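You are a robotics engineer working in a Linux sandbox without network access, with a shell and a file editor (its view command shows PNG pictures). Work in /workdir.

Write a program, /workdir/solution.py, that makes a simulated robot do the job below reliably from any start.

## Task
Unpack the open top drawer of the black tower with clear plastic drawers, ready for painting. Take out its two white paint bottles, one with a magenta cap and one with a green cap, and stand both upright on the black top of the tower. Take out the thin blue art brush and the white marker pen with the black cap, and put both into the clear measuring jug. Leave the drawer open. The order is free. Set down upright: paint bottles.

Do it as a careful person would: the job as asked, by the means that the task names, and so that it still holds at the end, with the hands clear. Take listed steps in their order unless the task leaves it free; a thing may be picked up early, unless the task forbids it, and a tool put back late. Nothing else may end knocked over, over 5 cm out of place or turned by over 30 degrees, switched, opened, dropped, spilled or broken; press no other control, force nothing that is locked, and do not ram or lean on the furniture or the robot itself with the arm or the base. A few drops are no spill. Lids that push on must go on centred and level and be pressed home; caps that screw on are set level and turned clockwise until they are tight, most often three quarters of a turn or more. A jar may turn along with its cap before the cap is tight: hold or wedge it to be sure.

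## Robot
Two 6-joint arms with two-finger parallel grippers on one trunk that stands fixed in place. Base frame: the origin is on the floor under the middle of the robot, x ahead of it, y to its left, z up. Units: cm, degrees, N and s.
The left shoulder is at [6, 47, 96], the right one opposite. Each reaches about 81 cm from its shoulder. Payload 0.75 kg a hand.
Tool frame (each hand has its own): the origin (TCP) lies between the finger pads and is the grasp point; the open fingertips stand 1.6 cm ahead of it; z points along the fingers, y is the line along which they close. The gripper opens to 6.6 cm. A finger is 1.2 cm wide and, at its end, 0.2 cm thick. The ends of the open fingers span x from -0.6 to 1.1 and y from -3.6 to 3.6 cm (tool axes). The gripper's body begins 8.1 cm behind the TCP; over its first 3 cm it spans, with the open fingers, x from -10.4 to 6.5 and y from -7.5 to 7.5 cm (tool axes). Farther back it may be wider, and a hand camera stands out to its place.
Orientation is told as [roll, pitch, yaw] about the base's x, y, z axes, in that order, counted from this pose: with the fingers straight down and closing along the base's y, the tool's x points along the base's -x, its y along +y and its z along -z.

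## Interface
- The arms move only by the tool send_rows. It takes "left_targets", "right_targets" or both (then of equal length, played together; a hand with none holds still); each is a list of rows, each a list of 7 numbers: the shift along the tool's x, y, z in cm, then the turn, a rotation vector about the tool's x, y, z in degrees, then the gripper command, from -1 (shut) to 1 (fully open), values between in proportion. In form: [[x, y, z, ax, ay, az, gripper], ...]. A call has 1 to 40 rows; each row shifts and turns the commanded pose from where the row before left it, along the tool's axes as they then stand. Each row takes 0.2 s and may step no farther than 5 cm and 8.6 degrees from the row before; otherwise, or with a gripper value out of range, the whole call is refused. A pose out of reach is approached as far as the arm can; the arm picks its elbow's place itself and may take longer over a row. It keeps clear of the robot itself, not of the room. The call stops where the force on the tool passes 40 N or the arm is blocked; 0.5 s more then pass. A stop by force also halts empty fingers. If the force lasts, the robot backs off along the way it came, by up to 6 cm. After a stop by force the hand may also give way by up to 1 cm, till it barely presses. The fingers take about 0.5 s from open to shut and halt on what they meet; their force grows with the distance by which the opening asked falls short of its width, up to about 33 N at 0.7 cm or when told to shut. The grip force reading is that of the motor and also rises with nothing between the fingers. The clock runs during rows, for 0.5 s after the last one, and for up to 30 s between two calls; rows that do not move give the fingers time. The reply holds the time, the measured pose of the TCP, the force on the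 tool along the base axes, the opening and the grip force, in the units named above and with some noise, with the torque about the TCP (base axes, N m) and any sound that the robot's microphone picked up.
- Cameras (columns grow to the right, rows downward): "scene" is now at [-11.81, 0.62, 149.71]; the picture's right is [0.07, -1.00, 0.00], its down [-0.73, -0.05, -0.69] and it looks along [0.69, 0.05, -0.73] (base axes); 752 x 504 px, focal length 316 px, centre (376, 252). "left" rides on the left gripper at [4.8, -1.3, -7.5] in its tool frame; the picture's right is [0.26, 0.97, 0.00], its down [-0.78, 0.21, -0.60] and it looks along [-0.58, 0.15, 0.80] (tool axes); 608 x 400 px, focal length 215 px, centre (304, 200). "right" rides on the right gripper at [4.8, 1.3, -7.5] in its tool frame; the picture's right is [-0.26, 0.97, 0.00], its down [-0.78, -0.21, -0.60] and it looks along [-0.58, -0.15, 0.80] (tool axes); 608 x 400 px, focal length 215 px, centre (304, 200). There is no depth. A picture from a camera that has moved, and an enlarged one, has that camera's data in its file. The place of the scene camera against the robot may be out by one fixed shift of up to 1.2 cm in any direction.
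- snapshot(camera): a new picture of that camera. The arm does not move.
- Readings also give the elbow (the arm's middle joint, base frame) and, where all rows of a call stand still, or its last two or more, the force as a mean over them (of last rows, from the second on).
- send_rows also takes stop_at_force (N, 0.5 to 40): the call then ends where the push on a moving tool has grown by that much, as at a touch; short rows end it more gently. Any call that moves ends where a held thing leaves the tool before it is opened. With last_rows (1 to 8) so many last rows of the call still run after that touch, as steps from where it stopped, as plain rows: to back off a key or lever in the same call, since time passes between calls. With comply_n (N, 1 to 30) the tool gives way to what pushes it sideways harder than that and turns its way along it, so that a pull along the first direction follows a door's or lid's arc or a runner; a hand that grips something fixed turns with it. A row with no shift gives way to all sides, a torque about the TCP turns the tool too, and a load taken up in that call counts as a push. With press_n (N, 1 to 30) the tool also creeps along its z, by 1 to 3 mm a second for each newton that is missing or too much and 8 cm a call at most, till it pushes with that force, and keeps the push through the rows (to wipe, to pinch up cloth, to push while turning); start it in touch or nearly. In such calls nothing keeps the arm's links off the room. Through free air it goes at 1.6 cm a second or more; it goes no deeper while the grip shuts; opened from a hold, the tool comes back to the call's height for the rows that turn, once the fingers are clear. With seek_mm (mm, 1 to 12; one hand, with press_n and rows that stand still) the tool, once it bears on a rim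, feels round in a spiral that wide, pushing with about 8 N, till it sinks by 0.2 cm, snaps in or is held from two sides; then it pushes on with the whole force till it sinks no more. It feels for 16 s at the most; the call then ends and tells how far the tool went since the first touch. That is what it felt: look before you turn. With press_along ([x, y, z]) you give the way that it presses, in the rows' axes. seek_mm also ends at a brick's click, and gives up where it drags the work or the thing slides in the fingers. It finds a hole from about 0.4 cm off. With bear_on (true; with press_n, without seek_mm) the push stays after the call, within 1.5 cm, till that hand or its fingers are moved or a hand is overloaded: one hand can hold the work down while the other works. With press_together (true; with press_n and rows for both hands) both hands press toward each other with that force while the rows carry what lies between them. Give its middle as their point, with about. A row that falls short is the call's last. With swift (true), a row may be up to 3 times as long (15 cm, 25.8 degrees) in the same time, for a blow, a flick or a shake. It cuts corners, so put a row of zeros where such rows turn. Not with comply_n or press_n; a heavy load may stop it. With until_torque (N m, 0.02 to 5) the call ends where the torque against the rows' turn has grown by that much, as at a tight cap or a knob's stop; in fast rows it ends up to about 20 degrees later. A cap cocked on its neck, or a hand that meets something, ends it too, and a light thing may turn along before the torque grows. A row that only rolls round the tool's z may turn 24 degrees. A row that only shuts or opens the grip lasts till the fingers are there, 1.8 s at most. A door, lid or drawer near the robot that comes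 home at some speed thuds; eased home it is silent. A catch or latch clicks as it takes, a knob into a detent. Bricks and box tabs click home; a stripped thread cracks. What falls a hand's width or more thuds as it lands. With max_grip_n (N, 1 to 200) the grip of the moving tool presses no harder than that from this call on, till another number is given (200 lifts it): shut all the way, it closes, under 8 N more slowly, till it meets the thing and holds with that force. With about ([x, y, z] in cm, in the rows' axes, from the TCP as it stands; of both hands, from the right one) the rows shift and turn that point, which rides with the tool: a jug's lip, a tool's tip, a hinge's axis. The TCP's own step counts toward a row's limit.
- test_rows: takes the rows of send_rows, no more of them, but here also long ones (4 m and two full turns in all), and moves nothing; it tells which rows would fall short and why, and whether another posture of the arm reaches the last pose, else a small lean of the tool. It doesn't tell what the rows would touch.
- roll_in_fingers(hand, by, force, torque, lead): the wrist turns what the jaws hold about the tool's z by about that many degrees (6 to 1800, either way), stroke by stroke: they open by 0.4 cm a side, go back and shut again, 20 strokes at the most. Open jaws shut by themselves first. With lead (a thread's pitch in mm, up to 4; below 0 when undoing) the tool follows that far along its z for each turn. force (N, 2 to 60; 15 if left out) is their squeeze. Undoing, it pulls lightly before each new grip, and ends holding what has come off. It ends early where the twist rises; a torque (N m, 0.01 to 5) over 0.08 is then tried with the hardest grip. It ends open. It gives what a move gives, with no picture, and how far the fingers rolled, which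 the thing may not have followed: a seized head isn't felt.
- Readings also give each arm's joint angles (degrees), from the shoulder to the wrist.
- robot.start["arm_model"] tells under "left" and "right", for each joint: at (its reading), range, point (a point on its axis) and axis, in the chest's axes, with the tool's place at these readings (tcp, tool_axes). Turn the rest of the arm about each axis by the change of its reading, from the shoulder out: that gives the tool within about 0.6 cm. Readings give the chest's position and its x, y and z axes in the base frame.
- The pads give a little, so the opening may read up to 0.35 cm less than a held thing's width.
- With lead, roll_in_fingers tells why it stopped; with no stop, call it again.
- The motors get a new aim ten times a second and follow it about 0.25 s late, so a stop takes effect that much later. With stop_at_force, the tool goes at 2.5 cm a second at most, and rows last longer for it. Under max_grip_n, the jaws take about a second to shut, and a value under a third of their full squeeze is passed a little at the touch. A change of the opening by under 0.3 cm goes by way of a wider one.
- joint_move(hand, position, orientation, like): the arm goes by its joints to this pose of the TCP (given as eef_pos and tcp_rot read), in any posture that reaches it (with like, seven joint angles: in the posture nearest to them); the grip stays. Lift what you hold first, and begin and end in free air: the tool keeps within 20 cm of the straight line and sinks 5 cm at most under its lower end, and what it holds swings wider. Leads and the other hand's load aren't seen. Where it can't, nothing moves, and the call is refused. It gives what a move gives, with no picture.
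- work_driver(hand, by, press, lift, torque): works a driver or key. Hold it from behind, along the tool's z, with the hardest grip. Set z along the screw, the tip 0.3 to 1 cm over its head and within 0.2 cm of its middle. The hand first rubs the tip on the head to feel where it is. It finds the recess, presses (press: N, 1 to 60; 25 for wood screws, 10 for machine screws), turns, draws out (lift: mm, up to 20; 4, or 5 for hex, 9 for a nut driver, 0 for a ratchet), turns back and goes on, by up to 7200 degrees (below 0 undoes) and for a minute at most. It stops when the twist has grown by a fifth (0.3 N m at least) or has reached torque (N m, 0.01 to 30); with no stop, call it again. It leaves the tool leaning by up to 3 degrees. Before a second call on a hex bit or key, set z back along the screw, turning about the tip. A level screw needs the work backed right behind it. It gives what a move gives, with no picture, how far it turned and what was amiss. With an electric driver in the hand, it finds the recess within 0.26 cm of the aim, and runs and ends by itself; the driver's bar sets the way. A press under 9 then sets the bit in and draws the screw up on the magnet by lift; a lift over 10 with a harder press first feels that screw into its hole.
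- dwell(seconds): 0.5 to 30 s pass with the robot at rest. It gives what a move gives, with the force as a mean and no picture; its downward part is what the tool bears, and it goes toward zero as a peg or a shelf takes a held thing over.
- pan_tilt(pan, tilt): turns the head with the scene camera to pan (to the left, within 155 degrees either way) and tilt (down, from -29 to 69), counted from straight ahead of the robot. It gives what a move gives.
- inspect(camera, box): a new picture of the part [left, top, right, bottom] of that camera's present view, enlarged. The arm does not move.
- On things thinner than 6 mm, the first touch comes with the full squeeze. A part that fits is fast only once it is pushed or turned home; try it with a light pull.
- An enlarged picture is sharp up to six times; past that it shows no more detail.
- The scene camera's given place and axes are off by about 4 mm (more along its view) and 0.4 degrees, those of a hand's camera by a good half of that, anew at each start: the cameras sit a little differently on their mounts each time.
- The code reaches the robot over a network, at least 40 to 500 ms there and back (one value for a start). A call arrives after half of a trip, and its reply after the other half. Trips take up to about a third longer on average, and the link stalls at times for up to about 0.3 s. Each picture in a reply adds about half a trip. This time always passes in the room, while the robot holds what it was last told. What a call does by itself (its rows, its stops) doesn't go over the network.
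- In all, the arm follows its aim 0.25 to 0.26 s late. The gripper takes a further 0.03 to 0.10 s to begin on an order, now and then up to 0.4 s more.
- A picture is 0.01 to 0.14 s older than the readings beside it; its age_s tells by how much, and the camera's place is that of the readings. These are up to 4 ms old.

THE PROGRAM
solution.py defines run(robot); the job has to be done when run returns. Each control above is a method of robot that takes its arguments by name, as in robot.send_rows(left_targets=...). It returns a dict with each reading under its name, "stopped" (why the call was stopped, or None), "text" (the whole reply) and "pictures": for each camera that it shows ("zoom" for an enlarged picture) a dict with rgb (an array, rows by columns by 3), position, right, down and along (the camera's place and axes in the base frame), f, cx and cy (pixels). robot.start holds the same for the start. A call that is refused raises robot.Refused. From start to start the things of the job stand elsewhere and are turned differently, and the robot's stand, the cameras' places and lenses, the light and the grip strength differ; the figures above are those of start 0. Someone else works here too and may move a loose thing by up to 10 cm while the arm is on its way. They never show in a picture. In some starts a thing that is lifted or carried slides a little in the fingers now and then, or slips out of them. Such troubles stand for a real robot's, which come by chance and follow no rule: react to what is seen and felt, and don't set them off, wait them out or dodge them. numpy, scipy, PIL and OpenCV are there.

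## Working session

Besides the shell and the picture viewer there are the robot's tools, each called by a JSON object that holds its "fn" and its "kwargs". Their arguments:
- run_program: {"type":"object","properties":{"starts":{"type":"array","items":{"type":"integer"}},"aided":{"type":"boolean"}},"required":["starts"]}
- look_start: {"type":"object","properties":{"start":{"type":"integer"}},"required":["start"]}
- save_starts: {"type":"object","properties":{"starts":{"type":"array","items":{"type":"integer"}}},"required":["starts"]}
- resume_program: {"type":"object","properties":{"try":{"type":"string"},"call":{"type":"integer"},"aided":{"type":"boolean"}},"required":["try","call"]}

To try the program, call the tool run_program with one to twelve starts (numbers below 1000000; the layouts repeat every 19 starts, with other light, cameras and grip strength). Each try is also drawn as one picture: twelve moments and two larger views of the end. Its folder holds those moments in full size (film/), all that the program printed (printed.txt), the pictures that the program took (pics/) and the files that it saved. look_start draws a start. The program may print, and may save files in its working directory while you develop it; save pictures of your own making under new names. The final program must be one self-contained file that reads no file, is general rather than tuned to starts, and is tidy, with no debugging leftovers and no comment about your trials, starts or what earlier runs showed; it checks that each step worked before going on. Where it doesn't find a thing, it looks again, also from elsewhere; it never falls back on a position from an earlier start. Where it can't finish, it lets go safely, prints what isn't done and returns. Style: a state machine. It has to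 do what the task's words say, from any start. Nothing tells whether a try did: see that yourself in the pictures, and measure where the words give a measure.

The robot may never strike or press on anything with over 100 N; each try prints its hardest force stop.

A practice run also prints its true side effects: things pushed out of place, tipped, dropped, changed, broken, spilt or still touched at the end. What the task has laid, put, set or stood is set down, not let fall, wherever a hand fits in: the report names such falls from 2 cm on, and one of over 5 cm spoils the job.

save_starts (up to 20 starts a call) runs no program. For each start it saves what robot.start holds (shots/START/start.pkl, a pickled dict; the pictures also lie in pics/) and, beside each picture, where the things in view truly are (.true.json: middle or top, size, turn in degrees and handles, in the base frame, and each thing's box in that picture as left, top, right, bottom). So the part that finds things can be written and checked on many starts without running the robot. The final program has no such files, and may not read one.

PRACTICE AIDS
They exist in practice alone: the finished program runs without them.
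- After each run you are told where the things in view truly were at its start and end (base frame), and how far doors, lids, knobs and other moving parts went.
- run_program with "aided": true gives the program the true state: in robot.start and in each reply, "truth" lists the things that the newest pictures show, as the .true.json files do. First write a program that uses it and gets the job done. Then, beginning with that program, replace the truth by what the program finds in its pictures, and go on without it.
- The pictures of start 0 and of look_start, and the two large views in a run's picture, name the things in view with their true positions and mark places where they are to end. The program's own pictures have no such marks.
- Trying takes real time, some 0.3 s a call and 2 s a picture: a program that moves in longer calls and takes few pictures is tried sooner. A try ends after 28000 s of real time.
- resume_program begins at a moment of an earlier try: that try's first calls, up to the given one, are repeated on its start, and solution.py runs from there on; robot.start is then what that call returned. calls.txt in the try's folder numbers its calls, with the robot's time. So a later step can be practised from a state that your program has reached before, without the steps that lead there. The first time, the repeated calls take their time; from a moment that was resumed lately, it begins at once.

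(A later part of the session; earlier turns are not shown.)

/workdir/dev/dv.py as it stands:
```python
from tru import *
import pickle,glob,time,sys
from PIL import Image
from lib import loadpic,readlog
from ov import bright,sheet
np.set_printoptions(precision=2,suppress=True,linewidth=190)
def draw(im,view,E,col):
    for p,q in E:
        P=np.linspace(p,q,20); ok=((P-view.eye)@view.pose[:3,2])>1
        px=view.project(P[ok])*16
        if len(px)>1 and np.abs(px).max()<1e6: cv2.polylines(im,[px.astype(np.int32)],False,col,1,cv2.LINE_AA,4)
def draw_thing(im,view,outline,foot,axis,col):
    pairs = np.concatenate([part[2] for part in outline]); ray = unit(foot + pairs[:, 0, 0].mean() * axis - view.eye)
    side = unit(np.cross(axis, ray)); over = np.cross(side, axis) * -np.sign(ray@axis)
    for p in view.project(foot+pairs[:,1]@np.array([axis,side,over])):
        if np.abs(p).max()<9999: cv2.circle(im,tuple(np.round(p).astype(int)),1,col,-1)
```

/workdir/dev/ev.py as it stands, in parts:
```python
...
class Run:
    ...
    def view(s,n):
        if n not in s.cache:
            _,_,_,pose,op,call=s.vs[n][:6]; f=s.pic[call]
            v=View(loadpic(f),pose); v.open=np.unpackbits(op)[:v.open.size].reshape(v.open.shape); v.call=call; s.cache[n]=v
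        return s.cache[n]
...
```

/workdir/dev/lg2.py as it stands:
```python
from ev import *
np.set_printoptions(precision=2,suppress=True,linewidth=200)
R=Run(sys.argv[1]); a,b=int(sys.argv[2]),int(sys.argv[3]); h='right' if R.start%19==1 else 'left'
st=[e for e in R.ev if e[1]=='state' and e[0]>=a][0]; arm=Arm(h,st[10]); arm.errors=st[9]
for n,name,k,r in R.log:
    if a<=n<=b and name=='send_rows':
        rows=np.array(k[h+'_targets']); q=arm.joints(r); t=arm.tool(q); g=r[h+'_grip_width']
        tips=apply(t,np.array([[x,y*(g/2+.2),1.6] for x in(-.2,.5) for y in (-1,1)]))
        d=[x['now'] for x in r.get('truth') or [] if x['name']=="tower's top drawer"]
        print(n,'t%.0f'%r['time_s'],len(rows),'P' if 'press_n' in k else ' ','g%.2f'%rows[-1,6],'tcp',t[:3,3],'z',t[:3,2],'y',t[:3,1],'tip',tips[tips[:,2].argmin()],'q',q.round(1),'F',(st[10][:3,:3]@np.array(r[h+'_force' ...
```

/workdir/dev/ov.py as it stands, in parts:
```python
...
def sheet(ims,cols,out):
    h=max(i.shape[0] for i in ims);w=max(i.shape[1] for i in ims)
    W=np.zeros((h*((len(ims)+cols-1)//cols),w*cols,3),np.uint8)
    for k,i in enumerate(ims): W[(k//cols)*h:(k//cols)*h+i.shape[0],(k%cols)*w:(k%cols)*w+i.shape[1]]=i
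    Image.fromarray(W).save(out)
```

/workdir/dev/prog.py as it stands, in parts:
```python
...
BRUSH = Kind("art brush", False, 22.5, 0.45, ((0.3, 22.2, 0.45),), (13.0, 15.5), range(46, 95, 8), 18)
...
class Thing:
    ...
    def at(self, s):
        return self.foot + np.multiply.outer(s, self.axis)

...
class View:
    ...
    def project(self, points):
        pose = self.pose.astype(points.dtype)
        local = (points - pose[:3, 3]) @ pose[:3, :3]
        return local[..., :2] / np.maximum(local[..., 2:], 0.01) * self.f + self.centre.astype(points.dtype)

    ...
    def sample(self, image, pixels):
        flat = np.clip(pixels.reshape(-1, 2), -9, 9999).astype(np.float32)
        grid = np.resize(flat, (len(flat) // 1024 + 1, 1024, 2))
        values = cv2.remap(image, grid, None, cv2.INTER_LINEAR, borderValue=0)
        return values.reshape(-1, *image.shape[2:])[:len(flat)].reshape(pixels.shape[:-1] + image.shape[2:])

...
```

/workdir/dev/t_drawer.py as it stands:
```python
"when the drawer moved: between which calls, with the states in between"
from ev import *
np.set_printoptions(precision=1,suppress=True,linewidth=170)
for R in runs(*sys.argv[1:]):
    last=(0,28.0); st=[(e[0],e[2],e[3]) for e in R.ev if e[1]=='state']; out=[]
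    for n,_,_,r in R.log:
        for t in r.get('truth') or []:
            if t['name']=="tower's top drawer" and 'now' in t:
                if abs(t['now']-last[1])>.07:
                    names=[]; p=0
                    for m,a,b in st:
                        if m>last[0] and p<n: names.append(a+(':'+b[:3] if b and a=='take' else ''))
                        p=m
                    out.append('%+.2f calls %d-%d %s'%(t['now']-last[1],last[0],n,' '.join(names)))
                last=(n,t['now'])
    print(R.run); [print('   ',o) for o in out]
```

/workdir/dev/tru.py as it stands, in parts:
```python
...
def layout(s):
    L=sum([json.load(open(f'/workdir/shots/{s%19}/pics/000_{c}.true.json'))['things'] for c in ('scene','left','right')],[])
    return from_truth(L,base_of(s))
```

```bash
cd /workdir/dev; python3 t_drawer.py 021_start107 021_start125 | cut -c1-600; python3 - <<'E'
from tru import *
np.set_printoptions(precision=1,suppress=True)
for s in range(19):
    t=layout(s)[0][BRUSH]; print(s,t.foot[:2],t.at(22.5)[:2],end=' | ')
E
echo; cat tru.py | head -40; python3 lg2.py 021_start107 120 131 | cut -c1-200
```

```text
021_start107
    -0.18 calls 112-113 take:art
    +0.09 calls 113-114 take:art
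    -1.31 calls 127-128 take:art
021_start125
    -0.10 calls 103-104 take:art
    -0.16 calls 151-152 take:art
    -0.09 calls 159-160 take:art
    +0.29 calls 162-163 take:art
    -0.21 calls 176-177 take:art
    -0.08 calls 179-180 take:art
    -0.15 calls 184-185 take:art
    +0.21 calls 187-188 take:art
    -0.26 calls 201-202 take:art
    -0.17 calls 224-225 take:art
    -0.27 calls 232-233 take:art
    +0.27 calls 235-236 take:art
    -0.22 calls 248-249 take:art
    +0.07 calls 249-250 take:art
0 [18.1 -6.5] [40.6 -7.3] | 1 [17.2 -0.5] [39.8 -0.5] | 2 [10.1  1.9] [30.2 -8.3] | 3 [31.8  1.6] [ 12.7 -10.3] | 4 [12.4  5.6] [34.3  0.6] | 5 [  9.7 -10.6] [31.6 -5.5] | 6 [39.4 -5.4] [17.1 -8.5] | 7 [35.2 -9.4] [18.4  5.6] | 8 [13.  -2.6] [35.4 -0.2] | 9 [32.4 -8.9] [32.8 13.6] | 10 [24.5  5. ] [ 24.1 -17.5] | 11 [ 21.6 -16.7] [12.5  3.8] | 12 [19.2  4.7] [ 16.4 -17.7] | 13 [13.9  3.7] [ 22.  -17.3] | 14 [13.7 12. ] [27.2 -5.9] | 15 [30.   6.9] [10.5 -4.4] | 16 [10.  -5.3] [31.7  0.9] | 17 [ 13.3 -16. ] [20.6  5.3] | 18 [12.3 14.1] [34.5 11. ] | 
import json,numpy as np
from prog import *
def base_of(start):
    o,a=((55,-48.3,0),90) if start%19==1 else ((66,-2.3,0),135)
    return inv(shift(o)@turn(Z,a))
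def from_truth(L,B):
    out={};jug=None
    for t in L:
        if 'centre' not in t: continue
        c=apply(B,np.array(t['centre'],float)); d=B[:3,:3]@polar(1,t['yaw']); n=t['name']
        if 'bottle' in n and t['tilt']<30:
            k=MAGENTA if 'magenta' in n else GREEN; out[k]=Thing(k,c-7.4*UP,UP)
        elif 'brush' in n: out[BRUSH]=Thing(BRUSH,c-11.25*d-0.05*UP,d)
        elif 'marker' in n:
            d=np.cross(UP,d); out[MARKER]=Thing(MARKER,c-5.95*d,d)
        elif 'jug' in n: jug=(np.r_[(c-1.5*d)[:2],88.],np.degrees(np.arctan2(d[1],d[0])))
    return out,jug
def layout(s):
    L=sum([json.load(open(f'/workdir/shots/{s%19}/pics/000_{c}.true.json'))['things'] for c in ('scene','left','right')],[])
    return from_truth(L,base_of(s))
120 t322 20   g0.17 tcp [28.12 -8.61 74.17] z [ 0.01 -0.08 -1.  ] y [-0.94 -0.34  0.02] tip [30.06 -7.83 72.52] q [-28.   49.   75.7   4.5  54.   82.7] F [12.  4.  5.] w 3.83 [27.77] 
122 t324 5   g0.17 tcp [27.88 -8.62 71.35] z [-0.01 -0.08 -1.  ] y [-0.94 -0.35  0.03] tip [29.78 -7.81 69.67] q [-28.   52.3  75.4   4.5  50.2  81.5] F [18.  4.  8.] w 3.83 [27.77] 
123 t325 4   g0.17 tcp [27.74 -8.6  69.36] z [-0.01 -0.08 -1.  ] y [-0.94 -0.35  0.04] tip [29.63 -7.8  67.67] q [-28.   54.9  74.6   4.4  48.1  81.8] F [19.  7.  7.] w 3.83 [27.77] 
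124 t326 2   g0.17 tcp [27.73 -8.6  69.04] z [-0.01 -0.07 -1.  ] y [-0.94 -0.35  0.04] tip [29.63 -7.8  67.35] q [-28.   55.4  74.3   4.4  48.   81.8] F [13.  4.  7.] w 3.83 [27.77] 
125 t328 6 P g0.17 tcp [27.52 -8.63 68.24] z [-0.03 -0.08 -1.  ] y [-0.94 -0.35  0.05] tip [29.43 -7.82 66.53] q [-28.   56.3  74.3   4.4  46.2  81.7] F [-7. -2.  8.] w 3.91 [27.76] 
126 t330 6 P g0.17 tcp [27.5  -8.63 68.29] z [-0.03 -0.08 -1.  ] y [-0.94 -0.34  0.05] tip [29.41 -7.82 66.57] q [-28.   56.2  74.4   4.4  46.1  81.7] F [-9. -3. 10.] w 3.91 [27.76] 
127 t331 2   g0.17 tcp [27.57 -8.61 68.25] z [-0.03 -0.08 -1.  ] y [-0.94 -0.35  0.05] tip [29.44 -7.82 66.54] q [-28.   56.2  74.5   4.4  46.1  81.7] F [-16.  -5.   3.] w 3.82 [27.76] 
128 t332 2   g-1.00 tcp [27.64 -8.19 68.22] z [-0.02 -0.07 -1.  ] y [-0.94 -0.34  0.05] tip [28.04 -7.94 66.58] q [-28.4  56.1  74.8   4.3  46.2  81.5] F [-1.  1.  3.] w 0.66 [26.45] 
129 t334 6   g-1.00 tcp [28.25 -8.38 70.46] z [-0.01 -0.08 -1.  ] y [-0.94 -0.34  0.03] tip [28.67 -8.13 68.83] q [-28.1  52.7  76.7   4.5  48.4  81.9] F [-19.  -6. -11.] w 0.68 [26.45] 
130 t335 2   g-1.00 tcp [27.85 -8.28 71.01] z [-0.01 -0.07 -1.  ] y [-0.94 -0.34  0.04] tip [28.26 -8.02 69.38] q [-28.2  52.4  76.    4.   49.1  82.1] F [ 4.  0. -9.] w 0.68 [26.45] 
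131 t341 15   g-1.00 tcp [30.63 -1.74 92.72] z [-0.15  0.3  -0.94] y [-0.71 -0.69 -0.11] tip [30.36 -1.97 91.  ] q [-25.2  23.9  84.7 -21.   69.5  69.3] F [-17.  -7.  -2.] w 0.68 [26.45] 
```

```bash
cd /workdir/dev; cat > t_front.py <<'E'
from ev import *
np.set_printoptions(precision=2,suppress=True,linewidth=220)
OFF=np.arange(-5,5.01,.05)
def prof(view,front=47.2):
    t=np.linspace(0,1,60)[:,None]; w=DRAWER_HALF-1
    E=[((0,-w,z),(0,w,z)) for z in (RIM_Z,FLOOR_Z-.3)]+[((0,y,FLOOR_Z+1),(0,y,RIM_Z-1)) for y in (-DRAWER_HALF,DRAWER_HALF)]
    P=np.array([np.array(a)*(1-t)+np.array(b)*t for a,b in E])[:,:,None]+vec(front+OFF,0,0)
    px=view.project(P); c=view.sample(view.log,px); seen=view.sample(view.open,px).all(-1)
    return c,seen
def show(R,ns):
    ims=[]
    for n in ns:
        c,seen=prof(R.view(n)); im=(np.exp(c)-12).clip(0,255)*np.where(seen,1,.4)[...,None,None]; im=np.vstack(list(im)).astype(np.uint8); ims.append(cv2.resize(im,None,fx=1.6,fy=1.2))
    return ims
if __name__=='__main__':
    ims=[]
    for r in ('021_start107','021_start39','021_start125'):
        R=Run(r); ns=[n for n in R.vs if R.view(n).rgb.shape[1]>700 and n>0]; ims+=show(R,[ns[0],ns[-1]])
    sheet(ims,6,'/workdir/v/a.png')
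E
python3 t_front.py
```

```text
(no output)
```

View /workdir/v/a.png

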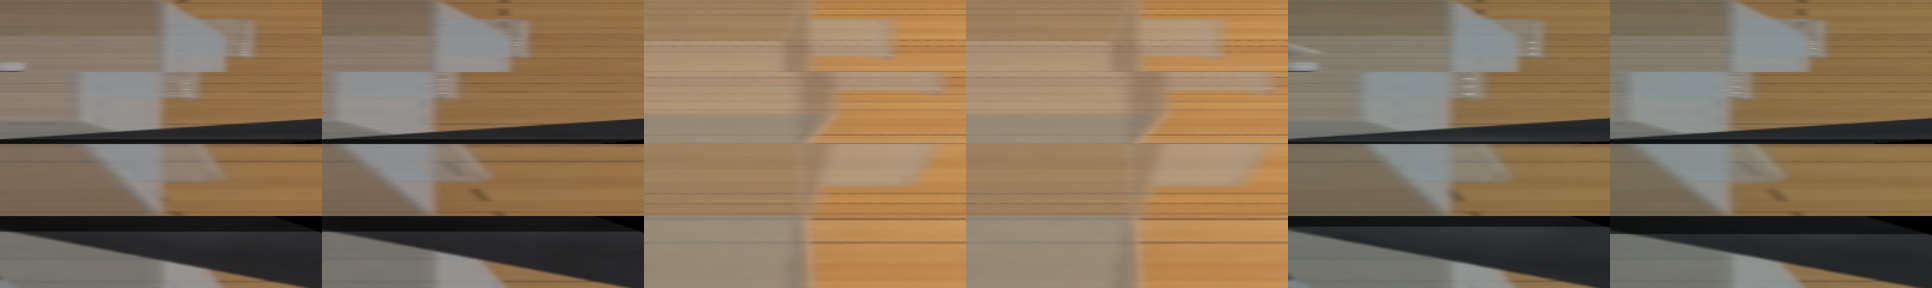

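```bash
cd /workdir/src; wc -l *; cat a_base.py b_plan.py
```

```text
  239 a_base.py
  390 b_plan.py
  207 c_view.py
  268 d_find.py
   81 e_hand.py
  357 f_job.py
 1542 total
"""Unpack the open top drawer of the tower: bottles onto its top, marker and brush into the jug.

Lengths are in cm and angles in degrees. Places are given in the tower's frame: its origin is on
the floor under the middle of the top, x points the way the drawer opens, and z points up.
"""
from copy import copy
from dataclasses import dataclass, replace

import cv2
import numpy as np
from scipy.sparse import csr_matrix
from scipy.sparse.csgraph import dijkstra
from scipy.spatial import cKDTree
from scipy.spatial.transform import Rotation

X, Y, Z = 0, 1, 2
UP = np.array([0.0, 0.0, 1.0])
RNG = np.random.default_rng(0)

# ---------------------------------------------------------------- shapes of the things

TOP_Z, TOP_UNDER, TOP_HALF = 88.0, 86.9, 19.5
TOP_TINT = np.array([1.045, 0.98, 0.97])
FLOOR_Z, RIM_Z, DRAWER_HALF, DRAWER_LENGTH, OPEN_FRONT = 66.5, 86.6, 18.0, 37.4, 47.2
JUG_FOOT, JUG_RIM, JUG_HEIGHT, JUG_FLOOR, JUG_HANDLE = 5.0, 5.95, 14.5, 0.6, 9.5
CUP_FOOT, CUP_RIM, CUP_HEIGHT = 3.0, 4.05, 7.2


@dataclass(frozen=True)
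class Kind:
    """A round thing; s runs along its axis from the foot, or from the plain end."""
    name: str
    bottle: bool
    length: float
    rest: float         # height of the axis when it lies
    hull: tuple         # capsules (s0, s1, radius) that enclose it
    grip: tuple         # places to hold it, counted from the end that goes down
    angles: range       # between its axis and the fingers
    swing: float        # how far the closing fingers may turn it where it lies

    def width(self, s):
        return np.where(self.bottle & (s > 12.5), 3.1, 2 * self.rest)


BOTTLE_HULL = ((1.6, 9.9, 2.75), (12.5, 14.1, 1.85))
MAGENTA = Kind("magenta paint bottle", True, 15.2, 2.6, BOTTLE_HULL, (14.3,), range(15, 96, 8), 0)
GREEN = replace(MAGENTA, name="green paint bottle")
MARKER = Kind("marker pen", False, 12.9, 0.95, ((0.6, 12.3, 1.0),), (11.4,), range(37, 80, 6), 0)
BRUSH = Kind("art brush", False, 22.5, 0.45, ((0.3, 22.2, 0.45),), (13.0, 15.5), range(46, 95, 8), 18)
KINDS = (MAGENTA, GREEN, MARKER, BRUSH)


@dataclass
class Thing:
    kind: Kind
    foot: np.ndarray
    axis: np.ndarray

    def at(self, s):
        return self.foot + np.multiply.outer(s, self.axis)

    def middle(self):
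        return self.at(self.kind.length / 2)

    def moved(self, pose):
        return Thing(self.kind, apply(pose, self.foot), pose[:3, :3] @ self.axis)

    def upright(self):
        return self.axis[2] > 0.7

    def ground(self):
        return self.foot[2] - (0 if self.upright() else self.kind.rest)

    def away_from(self, other):
        ends = [0, self.kind.length]
        return norm(self.at(ends) - other.at(ends)).max()


# ---------------------------------------------------------------- poses (4 x 4, singly or stacked)

def norm(v):
    return np.linalg.norm(v, axis=-1)


def unit(v):
    return v / np.maximum(norm(v), 1e-9)[..., None]


def ramp(x, full):
    return np.clip(x / full, 0, 1)


def vec(*parts):
    return np.stack(np.broadcast_arrays(*parts), -1).astype(float)


def polar(length, degrees, z=0.0):
    return vec(length * np.cos(np.radians(degrees)), length * np.sin(np.radians(degrees)), z)


def shift(v):
    v = np.asarray(v, float)
    pose = np.tile(np.eye(4), v.shape[:-1] + (1, 1))
    pose[..., :3, 3] = v
    return pose


def turn(axis, degrees):
    a = np.radians(degrees)
    pose = np.tile(np.eye(4), np.shape(a) + (1, 1))
    i, j = (axis + 1) % 3, (axis + 2) % 3
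    pose[..., i, i] = pose[..., j, j] = np.cos(a)
    pose[..., j, i], pose[..., i, j] = np.sin(a), -np.sin(a)
    return pose


def twist(x):
    """The pose of a shift x[:3] and a rotation vector x[3:]."""
    x = np.array(x, float)
    pose = shift(x[..., :3])
    pose[..., :3, :3] = Rotation.from_rotvec(x[..., 3:], degrees=True).as_matrix()
    return pose


def untwist(pose):
    return np.concatenate([pose[..., :3, 3], Rotation.from_matrix(pose[..., :3, :3]).as_rotvec(degrees=True)], -1)


def frame(origin, z, y):
    """The pose at origin with this z axis, and its y axis as near to y as can be."""
    x = unit(np.cross(y, z))
    pose = shift(origin + 0 * x)
    pose[..., :3, 0], pose[..., :3, 1], pose[..., :3, 2] = x, np.cross(z, x), z
    return pose


def apply(pose, points):
    if np.ndim(points) == 1:
        return pose[..., :3, :3] @ points + pose[..., :3, 3]
    return points @ np.swapaxes(pose[..., :3, :3], -1, -2) + pose[..., None, :3, 3]


def inv(pose):
    back = pose.copy()
    back[..., :3, :3] = np.swapaxes(pose[..., :3, :3], -1, -2)
    back[..., :3, 3] = -(back[..., :3, :3] @ pose[..., :3, 3:])[..., 0]
    return back


# ---------------------------------------------------------------- the arm

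JOINT_LOW = np.array([-170, -100, 28, -168, 12, -168])
JOINT_HIGH = np.array([170, 68.8, 172, 168, 120, 168])
UPPER_ARM, FOREARM, HAND_LENGTH, OPENING = np.array([5.955, 0, 30]), 30.0, 20.0, 6.6


class Arm:
    """Kinematics of one arm, in the tower's frame, with the errors that the hand camera has shown.

    errors: shift and turn of the tower, offsets of the joints, shift and turn of the tool.
    """
    SPREAD = np.repeat([0.8, 0.4, 0.5, 1.5, 0.3, 2.0], 3)

    def __init__(self, hand, base):
        self.hand, self.base = hand, base
        self.shoulder = shift([6, 47 if hand == "left" else -47, 96])
        self.signs = np.array([-1, 1, 1, -1, 1, -1]) if hand == "left" else np.ones(6)
        self.errors, self.doubt = np.zeros(18), np.diag(self.SPREAD ** 2)

    def joints(self, reading):
        return np.array(reading[self.hand + "_joint angles"])[[0, 1, 3, 4, 5, 6]] * self.signs

    def chain(self, q):
        """Elbow and tool in the robot's base frame, as the motors would read them."""
        q = np.moveaxis(q, -1, 0)
        elbow = self.shoulder @ turn(Z, q[0]) @ turn(Y, q[1]) @ shift(UPPER_ARM) @ turn(Y, q[2] - 90)
        wrist = elbow @ shift([FOREARM, 0, 0]) @ turn(X, q[3]) @ turn(Y, q[4]) @ turn(X, q[5])
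        return elbow, wrist @ (turn(Y, 90) @ shift([0, 0, HAND_LENGTH]))

    def origin(self):
        return apply(self.base, self.shoulder[:3, 3])

    def placed(self, errors):
        return shift(TOP_Z * UP) @ twist(errors[:6]) @ shift(-TOP_Z * UP) @ self.base

    def links(self, q, errors=None):
        """Elbow and tool where they truly are."""
        errors = self.errors if errors is None else errors
        elbow, tool = self.chain(q + errors[6:12])
        base = self.placed(errors)
        return base @ elbow, base @ tool @ twist(errors[12:])

    def tool(self, q):
        return self.links(q)[1]

    def solve(self, tool):
        """Joint readings that bring the tool there, elbow up; NaN where there are none."""
        end = inv(self.placed(self.errors) @ self.shoulder) @ tool @ inv(twist(self.errors[12:]))
        wrist = end[..., :3, 3] - HAND_LENGTH * end[..., :3, 2]
        far, upper = np.clip(norm(wrist), 1, 60.5), norm(UPPER_ARM)
        waist = np.degrees(np.arctan2(wrist[..., 1], wrist[..., 0]))
        rise = np.arctan2(wrist[..., 2], norm(wrist[..., :2]))
        lift = np.degrees(rise + np.arccos((upper ** 2 + far ** 2 - FOREARM ** 2) / (2 * upper * far)))
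        dip = np.degrees(np.arccos((FOREARM ** 2 + far ** 2 - upper ** 2) / (2 * FOREARM * far)) - rise)
        shoulder = np.degrees(np.arctan2(UPPER_ARM[2], UPPER_ARM[0])) - lift
        m = turn(Y, -dip) @ turn(Z, -waist) @ end @ turn(Y, -90)
        q = vec(waist, shoulder, dip - shoulder + 90, np.degrees(np.arctan2(m[..., 1, 0], -m[..., 2, 0])),
                np.degrees(np.arccos(np.clip(m[..., 0, 0], -1, 1))),
                np.degrees(np.arctan2(m[..., 0, 1], m[..., 0, 2]))) - self.errors[6:12]
        ok = (q > JOINT_LOW).all(-1) & (q < JOINT_HIGH).all(-1)
        return np.where(ok[..., None], q, np.nan)


# Balls (x, y, z, radius) that fill the hand, in the tool's frame; a finger's y counts from its pad.
FINGER = np.array([[0.2, 0.15, 1.3, 0.35]] + [[0.15 + side * x, r, z, r] for side in (-1, 1) for x, z, r in
                  ((0.5, 0, 0.5), (0.8, -1.7, 0.85), (1.1, -3.5, 1.2), (1.4, -5.3, 1.3))])
PALM = np.array([[x, y, -8.5, 1.6] for x in (-0.5, 0.9) for y in (-6.2, -3.3, 0, 3.3, 6.2)]
                + [[4.9, 0, -8.6, 2.3]] + [[x, 0, -11.6, 2.8] for x in (-4, -6.8, -9.2)]
                + [[0, 0, z, 3.5] for z in (-11.5, -14.5, -17.5, -20)])
FOREARM_BALLS = np.array([[x, 0, 0, r] for x, r in ((27, 3.8), (24, 3.8), (21, 3.8), (17, 3), (13, 3), (8, 3.5))])


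def moved_balls(pose, balls):
    centres = apply(pose, balls[..., :3])
    return np.concatenate([centres, np.broadcast_to(balls[..., 3:], centres.shape[:-1] + (1,))], -1)


def finger_balls(gap):
    balls = np.tile(FINGER, np.shape(gap) + (2, 1))
    balls[..., 1] = (balls[..., 1] + np.asarray(gap)[..., None] / 2) * np.repeat([-1, 1], len(FINGER))
    return balls


def thing_balls(kind, foot, axis):
    s, r = np.array([(s, r) for a, b, r in kind.hull for s in np.linspace(a, b, int((b - a) / 1.6) + 2)]).T
    centres = foot[..., None, :] + s[:, None] * axis[..., None, :]
    return np.concatenate([centres, np.broadcast_to(r[:, None], centres.shape[:-1] + (1,))], -1)


# ---------------------------------------------------------------- what is in the way

def box_distance(points, low, high):
    low, high = np.array(low, np.float32), np.array(high, np.float32)
    d = [np.maximum(low[i] - points[..., i], points[..., i] - high[i]) for i in range(len(low))]
    return np.sqrt(sum(np.maximum(x, 0) ** 2 for x in d)) + np.minimum(np.maximum.reduce(d), 0)


def line_distance(points, a, b):
    a, d = np.asarray(a, np.float32), np.subtract(b, a, dtype=np.float32)
    p = [points[..., i] - a[i] for i in range(len(a))]
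    t = np.clip(sum(x * y for x, y in zip(p, d)) / (d @ d), 0, 1)
    return np.sqrt(sum((x - t * y) ** 2 for x, y in zip(p, d)))


class World:
    """The tower, the robot's own stand, the cups, the jug and the things as they were last seen."""

    def __init__(self, arm, front):
        self.arm, self.front = arm, front
        self.things, self.cups, self.jug, self.handles = {}, [], None, ()

    def in_drawer(self, points):
        return box_distance(points, (self.front - DRAWER_LENGTH, -DRAWER_HALF), (self.front, DRAWER_HALF))

    def on_top(self, points):
        return box_distance(points, (-TOP_HALF, -TOP_HALF), (TOP_HALF, TOP_HALF))

    def distance(self, points, without=None):
        points = points.astype(np.float32)
        height = points[..., 2]
        d = [height - FLOOR_Z,
             np.hypot(self.in_drawer(points), np.maximum(height - RIM_Z, 0)) - 0.2,
             box_distance(points, (-TOP_HALF, -TOP_HALF, TOP_UNDER), (TOP_HALF, TOP_HALF, TOP_Z)),
             box_distance(points, (self.front, -9, 80), (self.front + 3, 9, RIM_Z)),
             box_distance(points, (-99, -99, 0), (24, -32, 199)), points[..., 0] + TOP_HALF,
             box_distance(apply(inv(self.arm.base).astype(np.float32), points), (-40, -61, 0), (19, 61, 84))]

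        def section(foot):
            return vec(np.hypot(points[..., 0] - foot[0], points[..., 1] - foot[1]), height - TOP_Z)

        d += [box_distance(section(cup), (-9, 0), (CUP_RIM, CUP_HEIGHT)) - 1 for cup in self.cups]
        if self.jug is not None:
            d.append(line_distance(section(self.jug), (JUG_FOOT, 0), (JUG_RIM, JUG_HEIGHT)) - 0.2)
            for way in self.handles:
                bar = self.jug + polar(JUG_HANDLE - 0.3, way, 12.5)
                d.append(line_distance(points, bar, bar - 9 * UP) - 1.2)
                d.append(line_distance(points, bar, self.jug + polar(JUG_RIM + 1, way, 12.5)) - 1.1)
                d.append(line_distance(points, self.jug + polar(-5.6, way, 13), self.jug + polar(-6.6, way, 14)) - 0.6)
        for thing in self.things.values():
            if thing.kind is not without:
                harmless = not thing.kind.bottle and abs(thing.axis[2]) < 0.1
                d.append(self.thing_distance(points, thing) + (0.7 if harmless else 0))
        return np.minimum.reduce(d)

    def hulls(self, without, vessels):
        """Balls round the other bottles, which hide what lies behind them, and round the jug and the cups."""
        hulls = [thing_balls(t.kind, t.foot, t.axis) for t in self.things.values() if t.kind.bottle and t.kind is not without]
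        sizes = [(cup, CUP_FOOT, CUP_RIM, CUP_HEIGHT) for cup in self.cups] + [(self.jug, JUG_FOOT, JUG_RIM, JUG_HEIGHT)]
        ways = np.arange(0, 360, 30)
        return hulls + [np.c_[foot + np.vstack([polar(low, ways), polar(high, ways, height)]), np.full(24, 0.3)]
                        for foot, low, high, height in sizes if vessels and foot is not None]

    @staticmethod
    def thing_distance(points, thing):
        return np.minimum.reduce([line_distance(points, thing.at(a), thing.at(b)) - r for a, b, r in thing.kind.hull])

    def clearance(self, q, gap, load=None, without=None, ground=None):
        """How far forearm, palm, fingers and load are from all else; fingers and load may touch the ground."""
        elbow, tool = self.arm.links(q)
        parts = [(elbow, FOREARM_BALLS, False), (tool, PALM, False), (tool, finger_balls(gap), True)]
        if load is not None:
            parts.append((tool, load, True))
        centres, radii = [], []
        for pose, balls, may_touch in parts:
            points = apply(pose, balls[..., :3])
            if may_touch and ground is not None:
                points[..., 2] = np.maximum(points[..., 2], ground + balls[..., 3] + 3)
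            centres.append(points)
            radii.append(np.broadcast_to(balls[..., 3], points.shape[:-1]))
        room = self.distance(np.concatenate(centres, -2), without) - np.concatenate(radii, -1)
        each = np.minimum.reduceat(room, np.cumsum([0] + [r.shape[-1] for r in radii[:-1]]), -1)
        return -0.7 * np.logaddexp.reduce(-each / 0.7, -1)


def risk(clearance):
    return 12 * np.exp(-np.maximum(clearance, -3) / 0.7)


def strain(q):
    """The cost of a nearly straight elbow, of the wrist over the shoulder, and of a joint near its end."""
    shoulder, dip = np.radians(q[..., 1]), np.radians(q[..., 1] + q[..., 2] - 90)
    out = UPPER_ARM[0] * np.cos(shoulder) + UPPER_ARM[2] * np.sin(shoulder) + FOREARM * np.cos(dip)
    slack = np.maximum(np.minimum(q - JOINT_LOW, JOINT_HIGH - q).min(-1), 0)
    return 3 * np.exp((44 - q[..., 2]) / 9) + 30 * np.exp(-out / 4) + 1.5 * np.exp(-slack / 5) + 10 * np.exp(-slack / 1.1)


# ---------------------------------------------------------------- ways through the free space

JOINT_LEVER = np.array([0.9, 0.8, 0.6, 0.22, 0.35, 0.2])      # cm of motion for a degree


def between(a, b, step=1.0):
    return np.linspace(a, b, int(norm((b - a) * JOINT_LEVER) / step) + 2)


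def even(path, count):
    way = np.r_[0, np.cumsum(norm(np.diff(path, axis=0) * JOINT_LEVER) + 1e-6)]
    return np.stack([np.interp(np.linspace(0, way[-1], count), way, joint) for joint in path.T], 1)
< truncated lines 357-373 >
...e + 6, 0, 12) + 0.1 * np.maximum(middle[..., 2] - 98, 0)
            if held.kind.bottle:
                cost += 25 * (1 - tool[..., 2, :3] @ held.axis)
        return cost

    def cost(paths):
        tolls = toll(paths)
        return (norm(np.diff(paths, axis=-2) * JOINT_LEVER) * (tolls[..., 1:] + tolls[..., :-1]) / 2).sum(-1)

    n = 5 * size
    base = start + np.clip(RNG.uniform(-0.6, 1.6, (n, 1)), 0, 1) * (goal - start)
    noise = (RNG.normal(size=(n, 6)) * [6, 6, 8, 16, 16, 16] + [2, 0, 16, 0, 0, 0]) * RNG.uniform(0.05, 1.2, (n, 1))
    nodes = arm.solve(shift(noise[:, :3]) @ arm.tool(base) @ twist(noise * [0, 0, 0, 1, 1, 1]))
    nodes = nodes[np.isfinite(nodes[:, 0])]
    nodes = np.vstack([start, goal, nodes[clearance(nodes) > 0.5][:size]])
    tolls = np.minimum(toll(nodes), 25)
    length, j = cKDTree(nodes * JOINT_LEVER).query(nodes * JOINT_LEVER, min(len(nodes), 22))
    pairs = {tuple(sorted(p)) for p in zip(np.repeat(np.arange(len(nodes)), j.shape[1] - 1), j[:, 1:].ravel())}
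    i, j = np.array(sorted(pairs | {(0, 1)})).T
    weight = norm((nodes[i] - nodes[j]) * JOINT_LEVER) * (tolls[i] + tolls[j]) / 2 + 1e-3
    index, tested = {pair: k for k, pair in enumerate(zip(i, j))}, np.zeros(len(i), bool)
    for _ in range(400):
        before = dijkstra(csr_matrix((weight, (i, j)), (len(nodes),) * 2), False, 1, True)[1]
        route = [0]
        while route[-1] != 1:
            route.append(before[route[-1]])
        edges = [k for k in (index[tuple(sorted(p))] for p in zip(route, route[1:])) if not tested[k]]
        if not edges:
            break
        edges = np.array(edges)
        count = int(norm((nodes[i[edges]] - nodes[j[edges]]) * JOINT_LEVER).max() / 1.5) + 3
        weight[edges] = cost(np.linspace(nodes[i[edges]], nodes[j[edges]], count, axis=1)) + 1e-3
        tested[edges] = True

    count = int(np.clip(norm(np.diff(nodes[route], axis=0) * JOINT_LEVER).sum() / 1.8, 6, 70))
    path, t = even(nodes[route], count), np.linspace(0, 1, count)
    for _ in range(45):
        middle, width = RNG.uniform(0, 1), RNG.uniform(0.12, 0.5)
        first, last = np.searchsorted(t, [max(middle - width, 0), min(middle + width, 1)])
        piece = path[first:last + 1]
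        if len(piece) > 2:
            bump = np.sin(np.linspace(0, np.pi, len(piece)))[:, None]
            straight = np.linspace(piece[0], piece[-1], len(piece))
            options = piece + bump * RNG.normal(size=(16, 1, 6)) / JOINT_LEVER * RNG.uniform(0.1, 1.2, (16, 1, 1))
            options[:3] = piece + np.reshape([0, 0.25, 0.7], (3, 1, 1)) * (straight - piece)
            options[3:, 1:-1] = np.clip(options[3:, 1:-1], JOINT_LOW, JOINT_HIGH)
            path[first:last + 1] = options[cost(options).argmin()]
            path = even(path, count)
    least = min(0.5, clearance(np.array([start, goal])).min() - 0.3)
    return path if clearance(even(path, 3 * count)).min() > least else None


# ---------------------------------------------------------------- where to take hold and to let go

def backed(tool, distance):
    """The tool drawn back, partly along its own axis and partly upward."""
    return shift(np.asarray(distance)[..., None] * unit(0.5 * UP - tool[..., :3, 2])) @ tool


def rate(world, tools, gap, load=None, without=None, ground=None):
    """The risk of each row of poses (infinite where one is out of reach)."""
    q = world.arm.solve(tools)
    ok = np.isfinite(q).all((1, 2)) & (np.abs(np.diff(q, axis=1)).max((1, 2), initial=0) < 50)
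    cost = np.full(len(tools), np.inf)
    if ok.any():
        gap = np.broadcast_to(gap, len(tools))[ok, None]
        load = load if load is None or load.ndim == 2 else load[ok, None]
        room = world.clearance(q[ok], gap, load, without, ground).min(1)
        cost[ok] = risk(room) + strain(q[ok]).max(1)
    return cost


def effort(world, tools, start):
    return 0.012 * np.nan_to_num(norm((world.arm.solve(tools) - start) * JOINT_LEVER))


def evolve(cost_of, low, high, size, rounds=7):
    """For each row of limits, the cheapest parameters that random trials find, and their cost."""
    low, high = (x[:, None].astype(float) for x in np.broadcast_arrays(np.atleast_2d(low), high))
    trials = RNG.uniform(low, high, (len(low), size, low.shape[2]))
    points, costs, rows = trials[:, :0], np.zeros((len(low), 0)), np.arange(len(low))[:, None]
    for k in range(rounds):
        points = np.hstack([points, trials])
        costs = np.hstack([costs, cost_of(trials.reshape(-1, low.shape[2])).reshape(len(low), -1)])
        best = np.argsort(costs, 1)[:, :max(2, size // 25 >> k)]
        points, costs = points[rows, best], costs[rows, best]
        trials = points[:, RNG.integers(best.shape[1], size=size // 4)]
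        trials = np.clip(trials + RNG.normal(size=trials.shape) * (high - low) * 0.13 * 0.72 ** k, low, high)
    return points[:, 0], costs[:, 0]


class Choice:
    """Grasps of a thing and places to let go of it, as functions of rows of parameters.

    A grasp: side of the camera, place along the thing, angle to its axis, end that goes down,
    turn about its axis, room between the fingers, swing of a lying stick as the fingers close.
    A put: two for the place, heading of the hand, two for the lean, height over the floor of the jug.
    """
    BACK = np.array([0, 3.0, 6.5])
    FREE = (0, -1, 1.2, -1), (1, 1, 3.4, 1)
    PUT_LOW, PUT_HIGH = np.array([-1, -1, -70, -1, -1, 0]), np.array([1, 1, 70, 1, 1, 3])

    def __init__(self, world, kind, spots):
        self.world, self.kind, self.spots = world, kind, spots

    def squared(self, thing, p):
        """Foot and axis of the thing, and the place that is held, once the fingers have closed on it."""
        kind = self.kind
        s = np.where((p[:, 3] > 0.5) & (not kind.bottle), kind.length - p[:, 1], p[:, 1])
        axis = turn(Z, kind.swing * p[:, 6])[:, :3, :3] @ thing.axis
        return thing.at(s) - s[:, None] * axis, axis, thing.at(s)

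    def grasps(self, thing, p):
        kind, upright = self.kind, thing.upright()
        other_end, (_, axis, centre) = (p[:, 3] > 0.5) & (not kind.bottle), self.squared(thing, p)
        along = np.where(other_end[:, None], -axis, axis)
        spin, swing = p[:, 4] * (180 if upright else 24), kind.swing * p[:, 6]
        tool = frame(centre, -along, (0, 1, 0) if upright else np.cross(along, UP)) @ turn(Z, spin)
        tool = tool @ turn(Y, p[:, 2]) @ turn(Z, 180 * p[:, 0])
        gap = np.minimum(kind.width(p[:, 1]) + p[:, 5] + np.abs(swing) / 30, OPENING)
        cost = 2.5 * np.exp(-(p[:, 5] - 1) / 0.6) + (swing / 10) ** 2
        if not upright:
            tips = apply(tool, np.array([[x, 0, 1.6] for x in (-0.2, 0.5)]))[..., 2].min(1)
            sunk = np.maximum(thing.ground() + 0.1 - tips, 0) / np.maximum(-tool[:, 2, 2], 0.3)
            tool = tool @ shift(vec(0, 0, -sunk))
            cost += np.where(tool[:, 2, 2] > -0.55, np.inf, 0)
            cost += (spin / 8) ** 2 + 2.5 * other_end if kind is BRUSH else (spin / 14) ** 2
        return tool, gap, cost

    def held(self, thing, p):
        """Foot and axis of the thing in the tool's frame."""
        back, (foot, axis, _) = inv(self.grasps(thing, p)[0]), self.squared(thing, p)
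        return apply(back, foot[:, None])[:, 0], (back[:, :3, :3] @ axis[..., None])[..., 0]

    def crowding(self, balls):
        """The risk that these balls come down on another thing."""
        return sum(risk((self.world.thing_distance(balls[..., :3], other) - balls[..., 3]).min(-1))
                   for other in self.world.things.values() if other.kind is not self.kind)

    def grasp_cost(self, thing, p, motion=np.eye(4)):
        """With motion, for the thing as it will lie in the drawer after that."""
        world, (tool, gap, cost) = self.world, self.grasps(thing, p)
        cost += risk((world.thing_distance(apply(tool, PALM[:, :3]), thing) - PALM[:, 3]).min(1))
        tool, ground = motion @ tool, thing.ground() if motion.ndim == 2 else FLOOR_Z
        if not thing.upright():
            swung = moved_balls(motion, thing_balls(self.kind, *self.squared(thing, p)[:2]))
            walls = 30 * ramp(world.in_drawer(swung[..., :3]).max(1) + 1, 3)
            cost += np.abs(self.kind.swing * p[:, 6]) / 45 * (walls + self.crowding(swung))
            cost += 0.5 * self.crowding(moved_balls(tool, finger_balls(gap)))
        poses = np.concatenate([shift(3 * UP) @ tool[:, None], backed(tool[:, None], self.BACK)], 1)
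        return cost + rate(world, poses, gap, None, self.kind, ground)

    def puts(self, foot, axis, p):
        """The thing's foot and axis are given in the tool's frame."""
        world, kind = self.world, self.kind
        if kind.bottle:
            place, along = vec(16 * p[:, 0], 16 * p[:, 1], TOP_Z), UP
            cost = self.spots(place)
        else:
            other_end = (norm(foot) < kind.length / 2)[..., None]
            foot, axis = np.where(other_end, foot + kind.length * axis, foot), np.where(other_end, -axis, axis)
            place = world.jug + vec(3.3 * p[:, 0], 3.3 * p[:, 1], JUG_FLOOR + 0.4 + p[:, 5])
            along = unit(vec(0.6 * p[:, 3], 0.6 * p[:, 4], 1))
            topples = 1 - np.exp(-(norm(along[:, :2]) / 0.18) ** 2)       # a marker left standing is in the brush's way
            cost = 0.7 * p[:, 5] + 0.5 * p[:, 5] ** 2 + 5 * (1 - topples) * (kind is MARKER)
        outward = unit((place - world.arm.origin()) * [1, 1, 0])
        return frame(place, along, outward) @ turn(Z, p[:, 2]) @ inv(frame(foot, axis, UP)), cost

    def put_cost(self, foot, axis, p):
        tool, cost = self.puts(foot, axis, p)
        load, gap = thing_balls(self.kind, foot, axis), self.kind.width(-(foot * axis).sum(-1))
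        cost += rate(self.world, shift(vec(0, 0, [0, 3.5])) @ tool[:, None], gap, load, self.kind, TOP_Z)
        return cost + rate(self.world, backed(tool[:, None], self.BACK[::2]), gap + 1.6, None, self.kind, TOP_Z)

    def best_put(self, held, start):
        def cost_of(p):
            return self.put_cost(held.foot, held.axis, p) + effort(self.world, self.puts(held.foot, held.axis, p)[0], start)

        p, cost = evolve(cost_of, self.PUT_LOW, self.PUT_HIGH, 1600, 9)
        return p[0], cost[0]

    def ways(self, thing):
        """Limits of the parameters for each way to hold the thing; a lying bottle is held by its middle."""
        places = (6.0, 8.0) if self.kind.bottle and not thing.upright() else self.kind.grip
        ways = [(side, s, angle) for side in (0, 1) for s in places for angle in self.kind.angles]
        return [np.hstack([ways, np.tile(x, (len(ways), 1))]) for x in self.FREE]

    def later_costs(self, thing, p):
        """The cost of the best put that each of these grasps allows."""
        foot, axis = self.held(thing, p)

        def put_cost(trials):
            each = len(trials) // len(p)
            return self.put_cost(np.repeat(foot, each, 0), np.repeat(axis, each, 0), trials)

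        return evolve(put_cost, np.tile(self.PUT_LOW, (len(p), 1)), self.PUT_HIGH, 240)[1]

    def best_grasp(self, thing):
        """Parameters of the grasp that serves best for both taking and putting, and its cost."""
        p, cost = evolve(lambda p: self.grasp_cost(thing, p), *self.ways(thing), 160, 7)
        good = np.argsort(cost)[:14]
        p, cost = p[good], cost[good] + self.later_costs(thing, p[good])
        return p[cost.argmin()], cost.min()

    def best_detour(self, thing):
        """A first grasp, the motion that lays the thing where a good grasp can follow, and the whole cost."""
        limits = [[(side, s, angle, *x) for side in (0, 1)]
                  for s, angle, x in zip(self.kind.length * np.array([0.25, 0.85]), (50, 90), self.FREE)]
        first, cost = evolve(lambda p: self.grasp_cost(thing, p), *limits, 1200)
        first, cost = first[[cost.argmin()]], cost.min()
        tool, gap, _ = (x[0] for x in self.grasps(thing, first))
        held = Thing(self.kind, *(x[0] for x in self.held(thing, first)))
        thing, load = held.moved(tool), thing_balls(self.kind, held.foot, held.axis)
        low, high = self.ways(thing)
        later = self.later_costs(thing, (low + high) / 2)
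        good = np.argsort(later)[:14]

        def motion(p):
            return shift(vec(p[:, 7], p[:, 8], FLOOR_Z + self.kind.rest)) @ turn(Z, p[:, 9]) @ shift(-thing.middle())

        def second_cost(p):
            laid = motion(p) @ tool
            return (self.grasp_cost(thing, p, motion(p)) + np.abs(p[:, 9]) / 90
                    + self.crowding(moved_balls(laid, load + [0, 0, 0, 1]))
                    + rate(self.world, laid[:, None], gap, load, self.kind, FLOOR_Z)
                    + rate(self.world, backed(laid[:, None], self.BACK), gap, None, self.kind, FLOOR_Z))

        low, high = (np.hstack([a[good], np.tile(b, (len(good), 1))]) for a, b in ((low, (20, -13, -150)), (high, (42, 13, 150))))
        p, rest = evolve(second_cost, low, high, 900)
        best = (rest + later[good]).argmin()
        return first[0], motion(p)[best], cost + rest[best] + later[good][best]


SIGHTS = np.array([(x, y, z) for xs, step, z in (((13, 21, 29, 37, 45), 8, FLOOR_Z), ((29, 37, 45), 16, FLOOR_Z + 15),
                                                 ((-8, 0, 8, 16), 16, TOP_Z), ((8, 16), 16, TOP_Z + 14))
                   for x in xs for y in range(-16, 17, step)])


def best_outlook(world, lens, scene, start, used):
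    """Joint readings from which both cameras see into the drawer and onto the top, unlike those already used."""
    arm, points = world.arm, SIGHTS
    middle = points.mean(0)

    def tools(p):
        return frame(p[:, :3], unit(middle - p[:, :3]), (0, 1, 0)) @ turn(Z, p[:, 3]) @ turn(X, -p[:, 4]) @ inv(lens.pose)

    def cost_of(p):
        eye, tool = p[:, None, :3], tools(p)
        seen = lens.sample(lens.open, lens.project(apply(inv(tool), points))) > 0
        passing = eye + (points - eye) * ((TOP_Z - eye[..., 2:]) / (points[:, 2:] - eye[..., 2:]))
        seen &= (points[:, 2] >= TOP_Z) | (world.on_top(passing) > 0)
        q = np.nan_to_num(arm.solve(tool))
        balls = np.hstack([apply(arm.links(q)[0], FOREARM_BALLS[:, :3]), apply(tool, PALM[::2, :3])]) - scene.eye
        covered = (unit(balls) @ unit(points - scene.eye).T > np.cos(6 / norm(balls))[..., None]).any(1)
        cost = 30 * (1 - seen.mean(1)) + 30 * covered.mean(1) + 0.06 * norm(p[:, :3] - middle)
        cost += rate(world, tool[:, None], OPENING) + effort(world, tool, start) + 0.3 * np.maximum(105 - tool[:, 2, 3], 0)
        for other in used:
            apart, rolled = norm((tool - arm.tool(other))[:, :3, 3]), q[:, 5] - other[5]
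            cost += 8 * np.exp(-(apart / 13) ** 2) + 8 * np.exp(-(rolled / 70) ** 2)
        return cost

    p = evolve(cost_of, (15, -25, 100, -180, 10), (65, 40, 140, 180, 30), 3000)[0]
    return arm.solve(tools(p)[0])
```

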